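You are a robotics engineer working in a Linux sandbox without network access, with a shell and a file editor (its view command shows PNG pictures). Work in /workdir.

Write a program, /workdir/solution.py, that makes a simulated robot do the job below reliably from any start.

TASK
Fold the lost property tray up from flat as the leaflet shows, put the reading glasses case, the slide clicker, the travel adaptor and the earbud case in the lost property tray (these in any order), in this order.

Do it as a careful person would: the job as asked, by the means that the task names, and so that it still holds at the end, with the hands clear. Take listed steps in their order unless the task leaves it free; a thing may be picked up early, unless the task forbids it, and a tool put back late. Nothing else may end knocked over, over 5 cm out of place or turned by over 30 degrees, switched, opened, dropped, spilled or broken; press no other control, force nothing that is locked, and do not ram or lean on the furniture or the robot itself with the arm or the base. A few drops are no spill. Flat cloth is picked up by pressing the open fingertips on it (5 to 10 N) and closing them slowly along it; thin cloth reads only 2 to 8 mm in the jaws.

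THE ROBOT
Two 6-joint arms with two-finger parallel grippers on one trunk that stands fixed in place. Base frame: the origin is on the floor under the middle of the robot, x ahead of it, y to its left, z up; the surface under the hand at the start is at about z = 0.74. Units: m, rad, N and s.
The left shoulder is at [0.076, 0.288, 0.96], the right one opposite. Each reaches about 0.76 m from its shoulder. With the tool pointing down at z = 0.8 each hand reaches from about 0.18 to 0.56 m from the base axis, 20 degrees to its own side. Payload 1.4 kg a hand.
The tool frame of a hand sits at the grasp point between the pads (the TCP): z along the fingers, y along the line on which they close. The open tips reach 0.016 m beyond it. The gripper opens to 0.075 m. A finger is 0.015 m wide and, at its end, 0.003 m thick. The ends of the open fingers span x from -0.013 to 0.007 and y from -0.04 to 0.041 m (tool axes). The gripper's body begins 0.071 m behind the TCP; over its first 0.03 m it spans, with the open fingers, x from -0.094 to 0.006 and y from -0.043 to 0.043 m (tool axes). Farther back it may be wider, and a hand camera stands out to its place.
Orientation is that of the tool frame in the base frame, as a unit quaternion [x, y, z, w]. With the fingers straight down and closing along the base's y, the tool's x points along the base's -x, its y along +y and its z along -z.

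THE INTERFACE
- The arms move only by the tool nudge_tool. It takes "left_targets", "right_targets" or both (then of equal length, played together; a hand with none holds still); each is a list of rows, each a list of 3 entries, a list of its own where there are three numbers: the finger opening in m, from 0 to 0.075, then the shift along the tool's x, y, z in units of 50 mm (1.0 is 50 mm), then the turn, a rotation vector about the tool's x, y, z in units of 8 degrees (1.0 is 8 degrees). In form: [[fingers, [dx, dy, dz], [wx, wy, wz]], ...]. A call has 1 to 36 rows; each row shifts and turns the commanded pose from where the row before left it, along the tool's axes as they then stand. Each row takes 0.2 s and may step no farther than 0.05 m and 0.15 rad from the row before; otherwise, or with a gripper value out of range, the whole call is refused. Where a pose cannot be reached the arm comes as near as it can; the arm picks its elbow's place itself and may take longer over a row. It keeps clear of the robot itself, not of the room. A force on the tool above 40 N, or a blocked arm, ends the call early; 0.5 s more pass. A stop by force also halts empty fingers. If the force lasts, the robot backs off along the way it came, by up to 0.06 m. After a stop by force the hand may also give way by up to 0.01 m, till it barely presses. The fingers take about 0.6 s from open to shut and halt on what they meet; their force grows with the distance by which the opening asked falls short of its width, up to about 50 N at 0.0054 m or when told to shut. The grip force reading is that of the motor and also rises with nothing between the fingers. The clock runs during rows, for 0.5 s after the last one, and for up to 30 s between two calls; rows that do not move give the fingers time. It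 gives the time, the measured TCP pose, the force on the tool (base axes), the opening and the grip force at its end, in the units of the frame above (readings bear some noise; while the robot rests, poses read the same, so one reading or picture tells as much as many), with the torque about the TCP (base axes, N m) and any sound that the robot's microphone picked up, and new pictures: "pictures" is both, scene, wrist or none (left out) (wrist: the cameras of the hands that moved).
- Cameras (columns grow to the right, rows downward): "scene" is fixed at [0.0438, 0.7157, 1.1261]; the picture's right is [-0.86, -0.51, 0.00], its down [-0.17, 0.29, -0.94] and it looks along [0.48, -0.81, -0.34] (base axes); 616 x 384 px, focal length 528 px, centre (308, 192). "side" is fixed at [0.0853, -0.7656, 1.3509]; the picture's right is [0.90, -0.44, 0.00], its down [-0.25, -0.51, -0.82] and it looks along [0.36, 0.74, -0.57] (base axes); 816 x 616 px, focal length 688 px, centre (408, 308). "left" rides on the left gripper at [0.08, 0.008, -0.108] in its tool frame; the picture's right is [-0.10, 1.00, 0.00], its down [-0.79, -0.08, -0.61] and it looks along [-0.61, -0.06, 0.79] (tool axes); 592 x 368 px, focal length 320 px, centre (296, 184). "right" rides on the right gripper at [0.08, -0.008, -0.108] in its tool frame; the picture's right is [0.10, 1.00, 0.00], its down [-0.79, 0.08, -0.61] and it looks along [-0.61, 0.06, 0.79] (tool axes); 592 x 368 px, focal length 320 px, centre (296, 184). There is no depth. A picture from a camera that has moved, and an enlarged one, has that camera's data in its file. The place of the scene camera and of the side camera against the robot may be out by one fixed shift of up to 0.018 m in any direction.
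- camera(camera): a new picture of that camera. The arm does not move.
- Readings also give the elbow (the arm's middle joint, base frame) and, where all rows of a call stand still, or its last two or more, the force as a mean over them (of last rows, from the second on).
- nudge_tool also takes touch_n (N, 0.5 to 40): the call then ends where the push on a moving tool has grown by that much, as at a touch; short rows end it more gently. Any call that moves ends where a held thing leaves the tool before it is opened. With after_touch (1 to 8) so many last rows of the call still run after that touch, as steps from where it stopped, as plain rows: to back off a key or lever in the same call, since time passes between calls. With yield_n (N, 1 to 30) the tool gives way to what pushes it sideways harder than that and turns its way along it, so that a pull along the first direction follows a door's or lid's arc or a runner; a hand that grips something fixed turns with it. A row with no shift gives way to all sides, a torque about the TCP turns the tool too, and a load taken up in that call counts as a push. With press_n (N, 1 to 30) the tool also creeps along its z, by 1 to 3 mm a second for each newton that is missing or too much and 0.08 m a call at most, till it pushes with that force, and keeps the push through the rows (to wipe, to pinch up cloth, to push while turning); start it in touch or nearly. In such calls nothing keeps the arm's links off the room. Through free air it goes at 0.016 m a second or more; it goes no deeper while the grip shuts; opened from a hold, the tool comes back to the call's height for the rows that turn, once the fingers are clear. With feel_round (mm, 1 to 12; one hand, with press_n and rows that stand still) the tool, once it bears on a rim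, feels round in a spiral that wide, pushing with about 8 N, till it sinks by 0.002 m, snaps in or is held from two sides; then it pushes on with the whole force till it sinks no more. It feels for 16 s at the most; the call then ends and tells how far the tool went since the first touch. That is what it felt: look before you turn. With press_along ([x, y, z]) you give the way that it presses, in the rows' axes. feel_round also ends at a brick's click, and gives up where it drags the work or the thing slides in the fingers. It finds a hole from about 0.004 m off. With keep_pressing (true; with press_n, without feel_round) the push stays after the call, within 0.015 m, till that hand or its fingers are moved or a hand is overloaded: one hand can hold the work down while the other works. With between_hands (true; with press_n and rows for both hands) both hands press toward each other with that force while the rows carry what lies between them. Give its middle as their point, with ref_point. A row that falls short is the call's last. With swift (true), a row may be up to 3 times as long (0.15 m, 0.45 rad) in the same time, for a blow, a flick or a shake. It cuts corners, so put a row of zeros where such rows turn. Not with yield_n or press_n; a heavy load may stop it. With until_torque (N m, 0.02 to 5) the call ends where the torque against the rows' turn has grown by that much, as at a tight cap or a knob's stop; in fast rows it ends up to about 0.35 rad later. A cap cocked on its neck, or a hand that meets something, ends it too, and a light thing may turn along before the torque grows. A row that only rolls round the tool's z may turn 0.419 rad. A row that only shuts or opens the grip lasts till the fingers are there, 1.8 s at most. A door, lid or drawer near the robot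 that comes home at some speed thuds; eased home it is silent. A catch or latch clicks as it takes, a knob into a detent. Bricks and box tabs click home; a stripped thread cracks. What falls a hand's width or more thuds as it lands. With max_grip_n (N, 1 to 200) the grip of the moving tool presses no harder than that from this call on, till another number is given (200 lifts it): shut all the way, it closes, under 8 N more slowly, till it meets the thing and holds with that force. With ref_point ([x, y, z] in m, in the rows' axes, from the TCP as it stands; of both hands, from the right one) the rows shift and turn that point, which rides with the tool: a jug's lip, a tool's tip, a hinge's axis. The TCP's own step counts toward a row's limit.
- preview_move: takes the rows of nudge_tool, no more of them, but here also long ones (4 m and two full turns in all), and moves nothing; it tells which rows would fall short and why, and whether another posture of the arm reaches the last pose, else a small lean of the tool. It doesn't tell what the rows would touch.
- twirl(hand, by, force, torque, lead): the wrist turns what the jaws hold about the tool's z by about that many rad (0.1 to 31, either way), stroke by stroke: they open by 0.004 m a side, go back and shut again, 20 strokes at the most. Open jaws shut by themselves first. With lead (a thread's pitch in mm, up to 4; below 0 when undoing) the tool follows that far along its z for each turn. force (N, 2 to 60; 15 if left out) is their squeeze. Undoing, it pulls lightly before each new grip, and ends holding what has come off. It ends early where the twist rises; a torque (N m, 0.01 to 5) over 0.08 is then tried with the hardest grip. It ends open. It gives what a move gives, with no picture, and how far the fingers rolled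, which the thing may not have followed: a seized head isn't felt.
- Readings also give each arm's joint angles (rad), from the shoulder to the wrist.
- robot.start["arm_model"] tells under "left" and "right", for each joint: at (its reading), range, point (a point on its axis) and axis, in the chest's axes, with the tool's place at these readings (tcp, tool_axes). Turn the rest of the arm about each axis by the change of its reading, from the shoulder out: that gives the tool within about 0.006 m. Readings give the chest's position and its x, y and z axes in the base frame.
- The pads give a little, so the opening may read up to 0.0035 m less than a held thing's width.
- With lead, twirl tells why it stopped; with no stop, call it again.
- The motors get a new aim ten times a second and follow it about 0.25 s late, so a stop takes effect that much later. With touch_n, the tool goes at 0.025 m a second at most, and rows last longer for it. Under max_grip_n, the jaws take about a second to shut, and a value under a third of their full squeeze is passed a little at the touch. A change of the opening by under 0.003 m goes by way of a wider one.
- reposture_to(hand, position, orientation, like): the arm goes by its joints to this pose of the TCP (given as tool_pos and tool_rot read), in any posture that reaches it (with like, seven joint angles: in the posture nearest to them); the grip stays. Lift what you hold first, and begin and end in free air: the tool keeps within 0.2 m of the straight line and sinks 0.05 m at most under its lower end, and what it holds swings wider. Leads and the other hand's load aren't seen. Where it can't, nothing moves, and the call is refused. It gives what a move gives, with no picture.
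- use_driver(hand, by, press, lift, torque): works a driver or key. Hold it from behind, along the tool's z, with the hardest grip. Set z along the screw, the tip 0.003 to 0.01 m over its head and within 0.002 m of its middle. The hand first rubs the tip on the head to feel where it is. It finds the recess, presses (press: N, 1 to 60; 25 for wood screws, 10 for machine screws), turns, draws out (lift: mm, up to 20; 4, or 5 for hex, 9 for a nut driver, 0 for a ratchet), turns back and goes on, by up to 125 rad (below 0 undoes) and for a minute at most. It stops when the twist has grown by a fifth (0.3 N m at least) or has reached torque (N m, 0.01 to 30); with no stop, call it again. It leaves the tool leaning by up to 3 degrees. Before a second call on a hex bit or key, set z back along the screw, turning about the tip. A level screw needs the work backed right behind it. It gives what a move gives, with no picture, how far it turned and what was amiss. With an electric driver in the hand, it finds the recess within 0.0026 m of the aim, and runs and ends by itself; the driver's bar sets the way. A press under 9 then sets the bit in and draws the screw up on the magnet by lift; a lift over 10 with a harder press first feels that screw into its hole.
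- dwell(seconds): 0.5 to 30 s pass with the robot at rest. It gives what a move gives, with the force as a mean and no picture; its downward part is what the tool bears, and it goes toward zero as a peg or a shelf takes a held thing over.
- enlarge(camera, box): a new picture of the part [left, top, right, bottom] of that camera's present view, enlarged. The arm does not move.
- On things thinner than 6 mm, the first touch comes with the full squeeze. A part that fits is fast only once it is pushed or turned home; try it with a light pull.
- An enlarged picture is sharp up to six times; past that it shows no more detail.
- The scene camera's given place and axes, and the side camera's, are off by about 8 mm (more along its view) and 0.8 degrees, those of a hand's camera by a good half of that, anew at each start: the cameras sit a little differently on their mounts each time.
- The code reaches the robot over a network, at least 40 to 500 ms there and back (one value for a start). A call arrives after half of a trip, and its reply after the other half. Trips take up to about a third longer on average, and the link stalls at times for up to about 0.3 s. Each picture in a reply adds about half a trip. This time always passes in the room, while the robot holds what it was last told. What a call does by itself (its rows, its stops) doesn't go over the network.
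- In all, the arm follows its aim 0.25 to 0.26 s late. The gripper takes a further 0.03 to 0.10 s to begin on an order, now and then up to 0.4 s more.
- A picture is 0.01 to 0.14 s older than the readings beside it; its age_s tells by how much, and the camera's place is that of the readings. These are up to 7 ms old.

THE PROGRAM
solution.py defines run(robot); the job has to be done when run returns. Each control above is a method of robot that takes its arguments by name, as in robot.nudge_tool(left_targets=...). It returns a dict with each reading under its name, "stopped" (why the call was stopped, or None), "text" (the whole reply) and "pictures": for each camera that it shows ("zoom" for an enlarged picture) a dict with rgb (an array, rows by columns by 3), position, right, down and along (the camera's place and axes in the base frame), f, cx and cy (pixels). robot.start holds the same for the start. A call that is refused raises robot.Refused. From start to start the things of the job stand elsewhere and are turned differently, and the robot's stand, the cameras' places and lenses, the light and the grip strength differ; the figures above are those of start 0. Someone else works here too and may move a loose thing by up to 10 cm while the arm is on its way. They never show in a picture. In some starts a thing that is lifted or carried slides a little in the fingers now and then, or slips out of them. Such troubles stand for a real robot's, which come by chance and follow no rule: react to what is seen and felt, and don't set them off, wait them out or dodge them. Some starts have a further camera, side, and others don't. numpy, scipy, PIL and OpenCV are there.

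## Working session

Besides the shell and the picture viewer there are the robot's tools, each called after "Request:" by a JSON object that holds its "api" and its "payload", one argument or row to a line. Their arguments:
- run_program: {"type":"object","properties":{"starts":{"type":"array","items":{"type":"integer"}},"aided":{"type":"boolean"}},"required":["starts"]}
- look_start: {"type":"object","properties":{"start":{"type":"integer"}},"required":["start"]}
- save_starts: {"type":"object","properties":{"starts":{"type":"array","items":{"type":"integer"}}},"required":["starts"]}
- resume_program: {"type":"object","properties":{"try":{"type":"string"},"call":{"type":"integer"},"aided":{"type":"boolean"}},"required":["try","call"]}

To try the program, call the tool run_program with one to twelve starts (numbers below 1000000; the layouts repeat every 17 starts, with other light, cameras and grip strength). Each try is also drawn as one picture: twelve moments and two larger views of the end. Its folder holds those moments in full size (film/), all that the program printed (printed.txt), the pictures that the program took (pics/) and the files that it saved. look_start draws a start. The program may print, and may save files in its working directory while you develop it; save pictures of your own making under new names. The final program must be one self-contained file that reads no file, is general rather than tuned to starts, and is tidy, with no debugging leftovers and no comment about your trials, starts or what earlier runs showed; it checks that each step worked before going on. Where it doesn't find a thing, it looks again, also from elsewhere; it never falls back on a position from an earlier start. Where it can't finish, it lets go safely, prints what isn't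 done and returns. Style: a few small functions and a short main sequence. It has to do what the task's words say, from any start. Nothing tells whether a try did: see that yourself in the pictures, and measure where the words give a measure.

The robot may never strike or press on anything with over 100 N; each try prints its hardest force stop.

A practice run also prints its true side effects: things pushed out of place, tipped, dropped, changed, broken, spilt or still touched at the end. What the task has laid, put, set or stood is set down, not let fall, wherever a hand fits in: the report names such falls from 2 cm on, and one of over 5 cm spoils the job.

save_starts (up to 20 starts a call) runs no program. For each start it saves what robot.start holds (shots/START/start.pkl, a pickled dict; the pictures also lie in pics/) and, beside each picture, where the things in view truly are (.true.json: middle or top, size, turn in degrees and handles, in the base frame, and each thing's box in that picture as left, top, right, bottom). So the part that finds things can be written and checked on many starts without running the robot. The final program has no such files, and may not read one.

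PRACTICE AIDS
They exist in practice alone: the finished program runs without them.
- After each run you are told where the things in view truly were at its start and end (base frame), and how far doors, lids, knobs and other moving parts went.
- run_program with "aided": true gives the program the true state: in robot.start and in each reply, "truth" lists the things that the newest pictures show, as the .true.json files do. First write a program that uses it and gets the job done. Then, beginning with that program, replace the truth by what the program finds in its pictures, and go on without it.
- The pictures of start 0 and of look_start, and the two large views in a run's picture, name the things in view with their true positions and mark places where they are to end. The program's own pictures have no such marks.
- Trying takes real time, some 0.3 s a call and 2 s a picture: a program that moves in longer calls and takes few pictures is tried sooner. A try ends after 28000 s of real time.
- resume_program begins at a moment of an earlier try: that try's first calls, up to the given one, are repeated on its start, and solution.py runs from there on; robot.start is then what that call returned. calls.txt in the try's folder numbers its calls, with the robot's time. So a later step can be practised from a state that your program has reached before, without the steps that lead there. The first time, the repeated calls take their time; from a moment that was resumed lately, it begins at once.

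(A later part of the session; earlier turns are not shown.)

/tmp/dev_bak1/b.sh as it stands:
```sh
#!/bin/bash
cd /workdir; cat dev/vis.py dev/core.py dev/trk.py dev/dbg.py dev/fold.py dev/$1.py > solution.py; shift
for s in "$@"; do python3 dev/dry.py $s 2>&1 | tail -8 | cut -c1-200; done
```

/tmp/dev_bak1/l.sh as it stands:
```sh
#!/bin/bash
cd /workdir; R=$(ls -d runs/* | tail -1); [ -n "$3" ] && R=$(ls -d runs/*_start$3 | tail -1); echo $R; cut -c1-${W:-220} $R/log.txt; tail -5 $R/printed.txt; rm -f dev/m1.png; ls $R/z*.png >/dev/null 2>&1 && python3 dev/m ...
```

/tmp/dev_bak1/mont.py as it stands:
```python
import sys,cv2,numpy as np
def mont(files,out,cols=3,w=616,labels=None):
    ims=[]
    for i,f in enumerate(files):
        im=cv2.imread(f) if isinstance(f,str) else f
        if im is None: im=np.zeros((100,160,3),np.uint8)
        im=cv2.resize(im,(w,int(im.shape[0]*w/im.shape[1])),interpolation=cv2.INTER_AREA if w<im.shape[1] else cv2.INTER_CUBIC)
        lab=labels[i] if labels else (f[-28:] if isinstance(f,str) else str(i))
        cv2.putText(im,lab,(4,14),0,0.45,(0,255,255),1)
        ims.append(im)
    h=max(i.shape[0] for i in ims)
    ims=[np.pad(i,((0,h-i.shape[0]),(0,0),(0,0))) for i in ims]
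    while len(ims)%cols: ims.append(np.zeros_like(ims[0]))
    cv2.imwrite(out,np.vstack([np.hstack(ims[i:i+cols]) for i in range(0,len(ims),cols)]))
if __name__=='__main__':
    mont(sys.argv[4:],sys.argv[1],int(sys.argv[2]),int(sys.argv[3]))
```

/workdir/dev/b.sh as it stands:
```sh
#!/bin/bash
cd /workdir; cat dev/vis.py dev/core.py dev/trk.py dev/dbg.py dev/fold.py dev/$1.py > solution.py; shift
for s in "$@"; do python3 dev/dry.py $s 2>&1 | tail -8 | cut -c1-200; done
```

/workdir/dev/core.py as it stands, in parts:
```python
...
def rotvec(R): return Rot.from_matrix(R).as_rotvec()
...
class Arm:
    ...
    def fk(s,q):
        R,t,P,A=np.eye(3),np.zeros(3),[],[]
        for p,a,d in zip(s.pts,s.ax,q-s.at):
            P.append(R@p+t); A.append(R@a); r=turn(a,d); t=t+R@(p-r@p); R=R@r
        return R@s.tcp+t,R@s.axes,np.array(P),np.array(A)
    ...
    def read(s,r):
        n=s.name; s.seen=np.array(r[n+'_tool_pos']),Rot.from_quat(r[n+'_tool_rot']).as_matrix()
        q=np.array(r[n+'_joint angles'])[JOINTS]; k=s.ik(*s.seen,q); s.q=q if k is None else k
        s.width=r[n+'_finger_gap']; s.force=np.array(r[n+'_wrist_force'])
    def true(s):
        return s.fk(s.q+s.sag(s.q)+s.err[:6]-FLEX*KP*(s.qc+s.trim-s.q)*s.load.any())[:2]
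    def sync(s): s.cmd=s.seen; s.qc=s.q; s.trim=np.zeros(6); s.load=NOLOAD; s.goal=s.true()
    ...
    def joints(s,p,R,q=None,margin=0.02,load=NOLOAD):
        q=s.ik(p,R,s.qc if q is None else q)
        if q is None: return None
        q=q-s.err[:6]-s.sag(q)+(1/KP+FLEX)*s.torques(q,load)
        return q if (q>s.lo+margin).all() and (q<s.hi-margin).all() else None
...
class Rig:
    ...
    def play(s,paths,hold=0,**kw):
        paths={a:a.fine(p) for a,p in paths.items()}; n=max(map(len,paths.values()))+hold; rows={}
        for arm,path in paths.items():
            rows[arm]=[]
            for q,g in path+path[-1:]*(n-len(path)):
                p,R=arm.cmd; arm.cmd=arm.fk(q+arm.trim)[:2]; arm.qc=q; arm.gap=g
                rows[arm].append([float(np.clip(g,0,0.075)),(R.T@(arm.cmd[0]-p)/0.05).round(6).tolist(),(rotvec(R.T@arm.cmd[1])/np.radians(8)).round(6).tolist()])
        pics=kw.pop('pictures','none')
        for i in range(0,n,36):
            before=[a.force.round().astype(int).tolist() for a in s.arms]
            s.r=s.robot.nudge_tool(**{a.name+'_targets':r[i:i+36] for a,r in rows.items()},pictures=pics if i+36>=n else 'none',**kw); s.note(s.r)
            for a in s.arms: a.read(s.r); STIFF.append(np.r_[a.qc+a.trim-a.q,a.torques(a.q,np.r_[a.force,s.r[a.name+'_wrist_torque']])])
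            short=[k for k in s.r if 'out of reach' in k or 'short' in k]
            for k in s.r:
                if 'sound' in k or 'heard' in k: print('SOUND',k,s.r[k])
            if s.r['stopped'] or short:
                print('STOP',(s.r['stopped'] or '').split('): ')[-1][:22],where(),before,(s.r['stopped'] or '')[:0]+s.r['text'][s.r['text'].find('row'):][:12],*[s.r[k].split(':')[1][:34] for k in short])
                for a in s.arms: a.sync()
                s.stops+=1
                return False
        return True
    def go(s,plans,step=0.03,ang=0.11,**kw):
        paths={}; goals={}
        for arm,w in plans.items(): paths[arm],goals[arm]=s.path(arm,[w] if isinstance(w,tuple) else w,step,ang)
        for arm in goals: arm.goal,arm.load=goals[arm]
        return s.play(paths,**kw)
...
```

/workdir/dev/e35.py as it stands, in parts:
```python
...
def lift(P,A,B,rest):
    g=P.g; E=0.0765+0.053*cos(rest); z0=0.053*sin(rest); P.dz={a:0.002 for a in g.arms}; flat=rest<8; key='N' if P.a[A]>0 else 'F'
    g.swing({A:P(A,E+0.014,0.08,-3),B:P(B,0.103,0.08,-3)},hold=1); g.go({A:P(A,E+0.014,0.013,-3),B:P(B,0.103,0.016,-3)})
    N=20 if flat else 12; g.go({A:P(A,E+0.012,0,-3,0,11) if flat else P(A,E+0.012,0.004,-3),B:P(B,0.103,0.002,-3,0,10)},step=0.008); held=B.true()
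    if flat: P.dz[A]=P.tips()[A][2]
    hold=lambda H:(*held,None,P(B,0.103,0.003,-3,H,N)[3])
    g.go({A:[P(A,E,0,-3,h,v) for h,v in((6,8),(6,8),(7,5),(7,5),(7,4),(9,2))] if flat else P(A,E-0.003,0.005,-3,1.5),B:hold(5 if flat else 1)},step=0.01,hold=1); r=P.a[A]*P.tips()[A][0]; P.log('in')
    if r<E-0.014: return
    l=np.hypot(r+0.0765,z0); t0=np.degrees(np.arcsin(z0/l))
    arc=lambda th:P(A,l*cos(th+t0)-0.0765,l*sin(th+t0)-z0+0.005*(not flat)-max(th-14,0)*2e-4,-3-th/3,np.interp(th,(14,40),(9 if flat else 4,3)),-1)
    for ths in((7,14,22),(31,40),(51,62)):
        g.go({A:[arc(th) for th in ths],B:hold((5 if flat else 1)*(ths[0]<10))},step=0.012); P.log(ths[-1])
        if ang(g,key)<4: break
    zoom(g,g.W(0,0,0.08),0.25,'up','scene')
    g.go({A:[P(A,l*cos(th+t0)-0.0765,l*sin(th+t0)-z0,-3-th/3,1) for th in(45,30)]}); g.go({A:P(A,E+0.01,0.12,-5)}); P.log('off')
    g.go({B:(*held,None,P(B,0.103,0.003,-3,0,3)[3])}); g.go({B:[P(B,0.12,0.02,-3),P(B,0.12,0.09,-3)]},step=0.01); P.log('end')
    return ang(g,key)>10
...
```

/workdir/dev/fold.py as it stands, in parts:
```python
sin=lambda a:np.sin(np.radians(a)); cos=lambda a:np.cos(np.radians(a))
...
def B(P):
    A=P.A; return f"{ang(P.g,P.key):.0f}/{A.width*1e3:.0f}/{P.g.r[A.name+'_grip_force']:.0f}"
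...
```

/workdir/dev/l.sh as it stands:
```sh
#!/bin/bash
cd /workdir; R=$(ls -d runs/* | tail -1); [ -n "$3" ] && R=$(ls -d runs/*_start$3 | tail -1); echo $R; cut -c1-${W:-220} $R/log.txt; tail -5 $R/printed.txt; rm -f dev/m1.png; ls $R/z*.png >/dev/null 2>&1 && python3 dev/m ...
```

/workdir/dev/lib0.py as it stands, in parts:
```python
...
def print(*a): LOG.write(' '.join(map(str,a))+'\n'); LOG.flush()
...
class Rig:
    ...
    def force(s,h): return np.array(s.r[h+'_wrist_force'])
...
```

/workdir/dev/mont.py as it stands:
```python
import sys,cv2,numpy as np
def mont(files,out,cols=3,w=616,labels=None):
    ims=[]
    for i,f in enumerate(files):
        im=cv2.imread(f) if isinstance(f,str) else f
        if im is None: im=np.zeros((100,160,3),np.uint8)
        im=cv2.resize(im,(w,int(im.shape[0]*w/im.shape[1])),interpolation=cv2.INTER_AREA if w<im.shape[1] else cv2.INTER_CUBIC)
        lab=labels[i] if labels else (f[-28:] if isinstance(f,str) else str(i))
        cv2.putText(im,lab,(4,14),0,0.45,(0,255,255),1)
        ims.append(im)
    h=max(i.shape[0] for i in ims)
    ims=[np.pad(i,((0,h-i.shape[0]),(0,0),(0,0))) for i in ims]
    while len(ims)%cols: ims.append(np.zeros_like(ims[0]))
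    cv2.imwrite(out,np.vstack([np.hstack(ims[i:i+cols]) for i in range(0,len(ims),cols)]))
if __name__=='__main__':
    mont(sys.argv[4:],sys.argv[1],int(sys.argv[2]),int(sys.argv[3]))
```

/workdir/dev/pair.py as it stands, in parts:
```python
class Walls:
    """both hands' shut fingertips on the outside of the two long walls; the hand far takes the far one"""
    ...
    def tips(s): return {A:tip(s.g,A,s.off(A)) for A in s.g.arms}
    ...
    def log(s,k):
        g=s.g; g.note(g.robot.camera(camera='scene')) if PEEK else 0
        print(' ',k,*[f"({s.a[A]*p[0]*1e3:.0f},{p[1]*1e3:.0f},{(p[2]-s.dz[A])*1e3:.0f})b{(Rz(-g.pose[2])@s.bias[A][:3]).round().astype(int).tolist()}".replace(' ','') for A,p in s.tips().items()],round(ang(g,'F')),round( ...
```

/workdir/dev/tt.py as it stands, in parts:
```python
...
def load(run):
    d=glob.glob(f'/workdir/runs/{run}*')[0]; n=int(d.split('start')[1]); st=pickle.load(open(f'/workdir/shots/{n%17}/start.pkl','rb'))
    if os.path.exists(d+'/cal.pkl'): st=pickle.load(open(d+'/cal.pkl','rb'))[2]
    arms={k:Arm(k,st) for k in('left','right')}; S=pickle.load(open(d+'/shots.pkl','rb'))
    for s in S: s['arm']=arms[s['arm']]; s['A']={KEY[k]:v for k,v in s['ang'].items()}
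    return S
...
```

```bash
cd /workdir; python3 - <<'E'
p='dev/core.py'; s=open(p).read()
s=s.replace("""            before=[a.force.round().astype(int).tolist() for a in s.arms]
""","""            before=[a.force.round().astype(int).tolist() for a in s.arms]; q0={a:a.q for a in s.arms}
""")
s=s.replace("""                for a in s.arms: a.sync()
""","""                if 'blocked (hand' in (s.r['stopped'] or ''):
                    w=s.r['stopped'].split(); a=s.left if 'left' in w[4] else s.right; k=paths[a][min(i+int(w[3])-1,len(paths[a])-1)][0] if a in paths else a.qc; A,B=a.fk(k),a.fk(q0[a])
                    print('  LAG',round(np.linalg.norm(A[0]-B[0])*1e3),np.degrees(np.linalg.norm(rotvec(A[1].T@B[1]))).round(1),np.degrees(k-q0[a]).round())
                for a in s.arms: a.sync()
""")
open(p,'w').write(s)
p='dev/e35.py'; s=open(p).read()
s=s.replace("((6,8),(6,8),(7,5),(7,5),(7,4),(9,2))","((5,8),(5,8),(6,5),(6,5),(7,3),(7,3),(7.5,1))").replace("(9 if flat else 4,3)","(8 if flat else 4,3)").replace("step=0.012); P.log(ths","step=0.016); P.log(ths")
open(p,'w').write(s)
E
cat > dev/t11.py <<'E'
import pickle
for f in('vis','core','fold','pair'): exec(open(f'dev/{f}.py').read())
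st=pickle.load(open('shots/4/start.pkl','rb'))
class R: start=st
g=Rig(R); L,Rr=g.arms
g.pose=np.array([0.392,0,7])
for pitch,Y in((-30,0.04),(-20,0.08),(-40,0.04),(-30,0.08)):
  P=Walls(g,L,Y,pitch=(pitch,-10))
  for A in g.arms:
    for r,lean,H,V in((0.13,0,9,6),(0.13,-3,9,2),(0.13,-3,10,-1),(0.13,-15,10,-1),(0.08,-10,12,0)):
        w=P(A,r,0,lean,H,V); q=A.joints(*w[:2],A.at,-1,w[3]); q0=A.joints(*w[:2],A.at,-1)
        if q is None: continue
        a,b=A.fk(q),A.fk(q0)
        if A is L or pitch==-30 and Y==0.04: print(pitch,Y,A.name,r,lean,H,V,round(np.linalg.norm(a[0]-b[0])*1e3),np.degrees(np.linalg.norm(rotvec(a[1].T@b[1]))).round(1),np.degrees(q-q0).round(),np.degrees(q0).round())
E
python3 dev/t11.py; dev/b.sh e35
```

```text
-30 0.04 left 0.13 0 9 6 110 22.4 [ 2.  4.  3. 13. -5.  2.] [ 22.  55.  73.  34.  64. -57.]
-30 0.04 left 0.13 -3 9 2 90 19.2 [ 2.  2.  3. 12. -6.  2.] [ 22.  58.  67.  39.  62. -58.]
-30 0.04 left 0.13 -3 10 -1 88 19.3 [ 3.  1.  2. 13. -7.  3.] [ 22.  58.  67.  39.  62. -58.]
-30 0.04 left 0.13 -15 10 -1 81 18.9 [ 3.  1.  2. 13. -6.  3.] [ 20.  75.  35.  67.  57. -59.]
-30 0.04 left 0.08 -10 12 0 103 23.2 [ 4.  2.  3. 15. -9.  3.] [ 23.  54.  76.  40.  59. -55.]
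-30 0.04 right 0.13 0 9 6 61 13.3 [ -2.   1.  -1. -10.   7.  -2.] [ 59.  37. 107.  26.  84. -37.]
-30 0.04 right 0.13 -3 9 2 69 14.5 [ -2.  -1.  -2. -10.   8.  -2.] [ 60.  36. 110.  23.  86. -37.]
-30 0.04 right 0.13 -3 10 -1 86 17.7 [ -2.  -2.  -2. -11.   9.  -3.] [ 60.  36. 110.  23.  86. -37.]
-30 0.04 right 0.13 -15 10 -1 78 16.1 [ -2.  -1.  -2. -10.   9.  -3.] [ 65.  32. 119.  11.  97. -34.]
-30 0.04 right 0.08 -10 12 0 106 21.4 [ -2.  -2.  -3. -14.   9.  -3.] [ 57.  38. 107.  20.  91. -41.]
-20 0.08 left 0.13 0 9 6 105 21.7 [ 2.  4.  3. 13. -5.  2.] [ 21.  56.  71.  42.  72. -60.]
-20 0.08 left 0.13 -3 9 2 87 18.9 [ 2.  2.  3. 12. -6.  2.] [ 21.  58.  65.  47.  71. -61.]
-20 0.08 left 0.13 -3 10 -1 88 19.3 [ 2.  1.  2. 14. -7.  3.] [ 21.  58.  65.  47.  71. -61.]
-20 0.08 left 0.13 -15 10 -1 79 18.9 [ 2.  1.  2. 14. -6.  3.] [ 19.  79.  25.  78.  65. -63.]
-20 0.08 left 0.08 -10 12 0 102 23.1 [ 3.  2.  3. 15. -9.  3.] [ 22.  55.  73.  49.  68. -59.]
-40 0.04 left 0.13 0 9 6 113 23.1 [ 2.  4.  4. 14. -4.  2.] [ 19.  53.  81.  23.  54. -58.]
-40 0.04 left 0.13 -3 9 2 91 19.6 [ 2.  2.  3. 12. -5.  2.] [ 18.  55.  77.  29.  53. -58.]
-40 0.04 left 0.13 -3 10 -1 88 19.6 [ 3.  1.  2. 13. -7.  3.] [ 18.  55.  77.  29.  53. -58.]
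-40 0.04 left 0.13 -15 10 -1 80 19.2 [ 3.  1.  2. 13. -6.  3.] [ 17.  67.  53.  52.  48. -59.]
-40 0.04 left 0.08 -10 12 0 103 23.6 [ 4.  2.  3. 15. -9.  3.] [ 20.  51.  85.  29.  50. -55.]
-30 0.08 left 0.13 0 9 6 109 22.7 [ 2.  4.  4. 14. -4.  2.] [ 18.  52.  80.  33.  63. -62.]
-30 0.08 left 0.13 -3 9 2 90 19.6 [ 2.  2.  3. 13. -5.  2.] [ 17.  55.  74.  38.  61. -62.]
-30 0.08 left 0.13 -3 10 -1 89 19.9 [ 2.  1.  2. 14. -7.  3.] [ 17.  55.  74.  38.  61. -62.]
-30 0.08 left 0.13 -15 10 -1 81 19.5 [ 2.  1.  2. 14. -6.  3.] [ 16.  69.  47.  63.  57. -64.]
-30 0.08 left 0.08 -10 12 0 104 23.9 [ 3.  2.  3. 16. -8.  3.] [ 19.  51.  82.  40.  59. -60.]
```

Request:
{"api": "run_program", "payload": {
  "starts": [4],
  "aided": true
}}

```text
start 4: the program ran to its end; ended at 49 s after 29 calls; force stops 1, the hardest at 40 N; side effects: none; picture: runs/071_start4/film.png
truly, at the start (base frame, m): lost property tray middle [0.401, -0.001, 0.741], turned 97.0 degrees; reading glasses case middle [0.439, 0.33, 0.756], turned -54.0 degrees; lost property tray inside top [0.397, -0.002, 0.743], turned 97.0 degrees; slide clicker middle [0.426, -0.485, 0.75], turned 120.0 degrees; travel adaptor middle [0.309, -0.352, 0.759], turned -102.0 degrees; earbud case middle [0.292, 0.314, 0.752], turned 23.0 degrees; lost property tray right back ear middle [0.282, 0.14, 0.741], turned to 0.0 degrees (shut 90.0, open 0.0); lost property tray right outer wall middle [0.384, 0.148, 0.741], turned to 0.0 degrees (shut 90.0, open 0.0); lost property tray right wall top middle [0.38, 0.177, 0.741], turned to 0.0 degrees (shut 90.0, open 0.0); lost property tray right inner wall middle [0.377, 0.207, 0.741], turned to 0.0 degrees (shut 90.0, open 0.0);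 lost property tray back wall middle [0.299, -0.013, 0.741], turned to 0.0 degrees (shut 90.0, open 0.0); lost property tray right front ear middle [0.485, 0.164, 0.741], turned to 0.0 degrees (shut 90.0, open 0.0); lost property tray left back ear middle [0.318, -0.166, 0.741], turned to 0.0 degrees (shut 90.0, open 0.0); lost property tray front wall middle [0.504, 0.011, 0.741], turned to 0.0 degrees (shut 90.0, open 0.0); lost property tray left wall top middle [0.422, -0.18, 0.741], turned to 0.0 degrees (shut 90.0, open 0.0); lost property tray left outer wall middle [0.419, -0.15, 0.741], turned to 0.0 degrees (shut 90.0, open 0.0)
truly, at the end (base frame, m): lost property tray middle [0.395, 0.001, 0.741], turned 99.0 degrees; reading glasses case middle [0.439, 0.33, 0.756], turned -54.0 degrees; lost property tray inside top [0.391, 0.001, 0.743], turned 99.0 degrees; slide clicker middle [0.426, -0.485, 0.75], turned 120.0 degrees; travel adaptor middle [0.309, -0.352, 0.759], turned -102.0 degrees; earbud case middle [0.292, 0.314, 0.752], turned 23.0 degrees; lost property tray back wall middle [0.293, -0.015, 0.743], turned to 4.3 degrees (shut 90.0, open 0.0); lost property tray front wall middle [0.497, 0.017, 0.742], turned to 0.6 degrees (shut 90.0, open 0.0); lost property tray right back ear middle [0.27, 0.138, 0.743], turned to 0.2 degrees (shut 90.0, open 0.0); lost property tray right front ear middle [0.472, 0.169, 0.742], turned to -0.0 degrees (shut 90.0, open 0.0); lost property tray right outer wall middle [0.372, 0.149, 0.742], turned to 0.2 degrees (shut 90.0, open 0.0); lost property tray left back ear middle [0.318, -0.167, 0.743], turned to 0.1 degrees (shut 90.0, open 0.0); lost property tray right wall top middle [0.367, 0.179,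 0.742], turned to -0.0 degrees (shut 90.0, open 0.0); lost property tray left outer wall middle [0.418, -0.147, 0.742], turned to 0.1 degrees (shut 90.0, open 0.0); lost property tray right inner wall middle [0.362, 0.208, 0.742], turned to -0.0 degrees (shut 90.0, open 0.0); lost property tray left front ear middle [0.519, -0.135, 0.742], turned to -0.0 degrees (shut 90.0, open 0.0)
truly, parts that move: lost property tray right back ear turns from 90 (shut) to 0 (open) degrees: 0 at the start, 0 to 0.2 on the way, 0.2 at the end; lost property tray right outer wall turns from 90 (shut) to 0 (open) degrees: 0 at the start, 0 to 0.3 on the way, 0.2 at the end; lost property tray right wall top turns from 90 (shut) to 0 (open) degrees: 0 at the start, 0 to 0 on the way, -0 at the end; lost property tray right inner wall turns from 90 (shut) to 0 (open) degrees: 0 at the start, 0 to 0 on the way, -0 at the end; lost property tray back wall turns from 90 (shut) to 0 (open) degrees: 0 at the start, -0.1 to 18.8 on the way, 4.3 at the end; lost property tray right front ear turns from 90 (shut) to 0 (open) degrees: 0 at the start, -0.2 to 0 on the way, -0 at the end; lost property tray left back ear turns from 90 (shut) to 0 (open) degrees: 0 at the start, 0 to 0.1 on the way, 0.1 at the end; lost property tray front wall turns from 90 (shut) to 0 (open) degrees: 0 at the start, 0 to 3.8 on the way, 0.6 at the end
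```

```bash
cd /workdir; W=150 dev/l.sh 3 500
```

```text
runs/071_start4
CAL [ 0.3921 -0.0026  7.0595] 1460 1634 0.2 [2, 2]
CKPT cal 13
STOP the force on the tool  lift:669 [[8, -2, 0], [0, 1, 3]] row 3 (left 
  in (128,56,0)b[0,0,0] (108,21,6)b[0,0,0] 0 0  10,0,1 -0 tilt 0
  22 (116,58,72)b[0,0,0] (108,21,6)b[0,0,0] 4 19  5,0,27 -0 tilt 19
  40 (58,50,124)b[0,0,0] (107,25,6)b[0,0,0] 1 2  10,0,4 -0 tilt 2
  off (141,51,118)b[0,0,0] (107,25,6)b[0,0,0] 1 2  10,0,4 -0 tilt 2
  end (139,52,116)b[0,0,0] (123,26,84)b[0,0,0] 1 4  3,3,1 2 tilt 0
```

```bash
cd /workdir; python3 - <<'E'
p='dev/e35.py'; s=open(p).read()
a=s.index("    N=20 if flat"); b=s.index("    g.go({B:(*held,None,P(B,0.103,0.003,-3,0,3)")
s=s[:a]+'''    N=20 if flat else 12; g.go({A:P(A,E+0.012,0.001 if flat else 0.004,-3,0,2*flat),B:P(B,0.103,0.003,-3,0,2)},step=0.004)
    g.go({A:P(A,E+0.012,0 if flat else 0.004,-3,0,9*flat),B:P(B,0.103,0.002,-3,0,9)}); held=B.true()
    if flat: P.dz[A]=P.tips()[A][2]
    hold=lambda H:(*held,None,P(B,0.103,0.003,-3,H,N)[3])
    g.go({A:[P(A,E,0,-3,h,v) for h,v in((5,8),(5,8),(6,5),(6,5),(7,3),(7,3),(7.5,1))] if flat else P(A,E-0.003,0.005,-3,1.5),B:hold(4 if flat else 1)},step=0.01,hold=1); r=P.a[A]*P.tips()[A][0]; P.log('in')
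    if r<E-0.014: return
    l=np.hypot(r+0.0765,z0); t0=np.degrees(np.arcsin(z0/l))
    def arc(th,up=1):
        H,V=(8*cos(th)+up*sin(th),8*sin(th)-up*cos(th)) if flat else(up*np.interp(th,(14,40),(4,2)),-0.5*up)
        return P(A,l*cos(th+t0)-0.0765,l*sin(th+t0)-z0+0.005*(not flat),-3-th/3*(not flat),H,V)
    g.go({A:[arc(th) for th in range(7,57,7)]},step=0.016); P.log('top')
'''+'''    g.go({A:[arc(th,0) for th in(49,42,35,28,21)]}); P.log('back'); g.go({A:P(A,E+0.015,0.075,-3)}); g.go({A:P(A,E+0.015,0.1,-3)}); P.log('off')
'''+s[b:]
open(p,'w').write(s)
E
dev/b.sh e35
```

```text
(no output)
```

Request:
{"api": "run_program", "payload": {
  "starts": [4],
  "aided": true
}}

```text
start 4: the program ran to its end; ended at 52 s after 29 calls; force stops 0; side effects: none; picture: runs/072_start4/film.png
truly, at the start (base frame, m): lost property tray middle [0.401, -0.001, 0.741], turned 97.0 degrees; reading glasses case middle [0.439, 0.33, 0.756], turned -54.0 degrees; lost property tray inside top [0.397, -0.002, 0.743], turned 97.0 degrees; slide clicker middle [0.426, -0.485, 0.75], turned 120.0 degrees; travel adaptor middle [0.309, -0.352, 0.759], turned -102.0 degrees; earbud case middle [0.292, 0.314, 0.752], turned 23.0 degrees; lost property tray right back ear middle [0.282, 0.14, 0.741], turned to 0.0 degrees (shut 90.0, open 0.0); lost property tray right outer wall middle [0.384, 0.148, 0.741], turned to 0.0 degrees (shut 90.0, open 0.0); lost property tray right wall top middle [0.38, 0.177, 0.741], turned to 0.0 degrees (shut 90.0, open 0.0); lost property tray right inner wall middle [0.377, 0.207, 0.741], turned to 0.0 degrees (shut 90.0, open 0.0); lost property tray back wall middle [0.299, -0.013, 0.741], turned to 0.0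 degrees (shut 90.0, open 0.0); lost property tray right front ear middle [0.485, 0.164, 0.741], turned to 0.0 degrees (shut 90.0, open 0.0); lost property tray left back ear middle [0.318, -0.166, 0.741], turned to 0.0 degrees (shut 90.0, open 0.0); lost property tray front wall middle [0.504, 0.011, 0.741], turned to 0.0 degrees (shut 90.0, open 0.0); lost property tray left wall top middle [0.422, -0.18, 0.741], turned to 0.0 degrees (shut 90.0, open 0.0); lost property tray left outer wall middle [0.419, -0.15, 0.741], turned to 0.0 degrees (shut 90.0, open 0.0)
truly, at the end (base frame, m): lost property tray middle [0.397, -0.005, 0.741], turned 95.0 degrees; reading glasses case middle [0.439, 0.33, 0.756], turned -54.0 degrees; lost property tray inside top [0.393, -0.005, 0.743], turned 95.0 degrees; slide clicker middle [0.426, -0.485, 0.75], turned 120.0 degrees; travel adaptor middle [0.309, -0.352, 0.759], turned -102.0 degrees; earbud case middle [0.292, 0.314, 0.752], turned 23.0 degrees; lost property tray back wall middle [0.294, -0.013, 0.746], turned to 10.0 degrees (shut 90.0, open 0.0); lost property tray front wall middle [0.499, 0.004, 0.742], turned to 1.0 degrees (shut 90.0, open 0.0); lost property tray right front ear middle [0.485, 0.157, 0.742], turned to -0.0 degrees (shut 90.0, open 0.0); lost property tray right back ear middle [0.283, 0.14, 0.746], turned to 0.2 degrees (shut 90.0, open 0.0); lost property tray right outer wall middle [0.384, 0.145, 0.742], turned to 0.8 degrees (shut 90.0, open 0.0); lost property tray left back ear middle [0.309, -0.167, 0.746], turned to 0.1 degrees (shut 90.0, open 0.0); lost property tray right wall top middle [0.382, 0.174, 0.742], turned to -0.0 degrees (shut 90.0, open 0.0); lost property tray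 left outer wall middle [0.409, -0.154, 0.742], turned to 0.7 degrees (shut 90.0, open 0.0); lost property tray right inner wall middle [0.379, 0.204, 0.743], turned to -0.0 degrees (shut 90.0, open 0.0); card tray leaflet middle [0.706, -0.111, 0.873], turned -80.0 degrees
truly, parts that move: lost property tray right back ear turns from 90 (shut) to 0 (open) degrees: 0 at the start, 0 to 0.2 on the way, 0.2 at the end; lost property tray right outer wall turns from 90 (shut) to 0 (open) degrees: 0 at the start, 0 to 1 on the way, 0.8 at the end; lost property tray right wall top turns from 90 (shut) to 0 (open) degrees: 0 at the start, 0 to 0 on the way, -0 at the end; lost property tray right inner wall turns from 90 (shut) to 0 (open) degrees: 0 at the start, 0 to 0 on the way, -0 at the end; lost property tray back wall turns from 90 (shut) to 0 (open) degrees: 0 at the start, -0.1 to 10 on the way, 10 at the end; lost property tray right front ear turns from 90 (shut) to 0 (open) degrees: 0 at the start, 0 to 0 on the way, -0 at the end; lost property tray left back ear turns from 90 (shut) to 0 (open) degrees: 0 at the start, 0 to 0.1 on the way, 0.1 at the end; lost property tray front wall turns from 90 (shut) to 0 (open) degrees: 0 at the start, 0 to 1 on the way, 1 at the end
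```

```bash
cd /workdir; W=150 dev/l.sh 3 500
```

```text
runs/072_start4
CAL [ 0.3923 -0.0026  7.056 ] 1462 1624 0.2 [2, 2]
CKPT cal 13
  in (127,53,-0)b[0,0,0] (105,23,5)b[0,0,0] 0 0  9,1,2 -0 tilt 0
  top (-8,62,143)b[0,0,0] (104,24,5)b[0,0,0] 1 6  10,0,10 -0 tilt 7
  back (38,59,56)b[0,0,0] (104,24,5)b[0,0,0] 1 6  10,0,10 -0 tilt 7
  off (146,52,104)b[0,0,0] (104,24,5)b[0,0,0] 1 6  10,0,10 -0 tilt 7
  end (145,52,103)b[0,0,0] (120,26,86)b[0,0,0] 1 10  4,-3,1 -2 tilt 0
```

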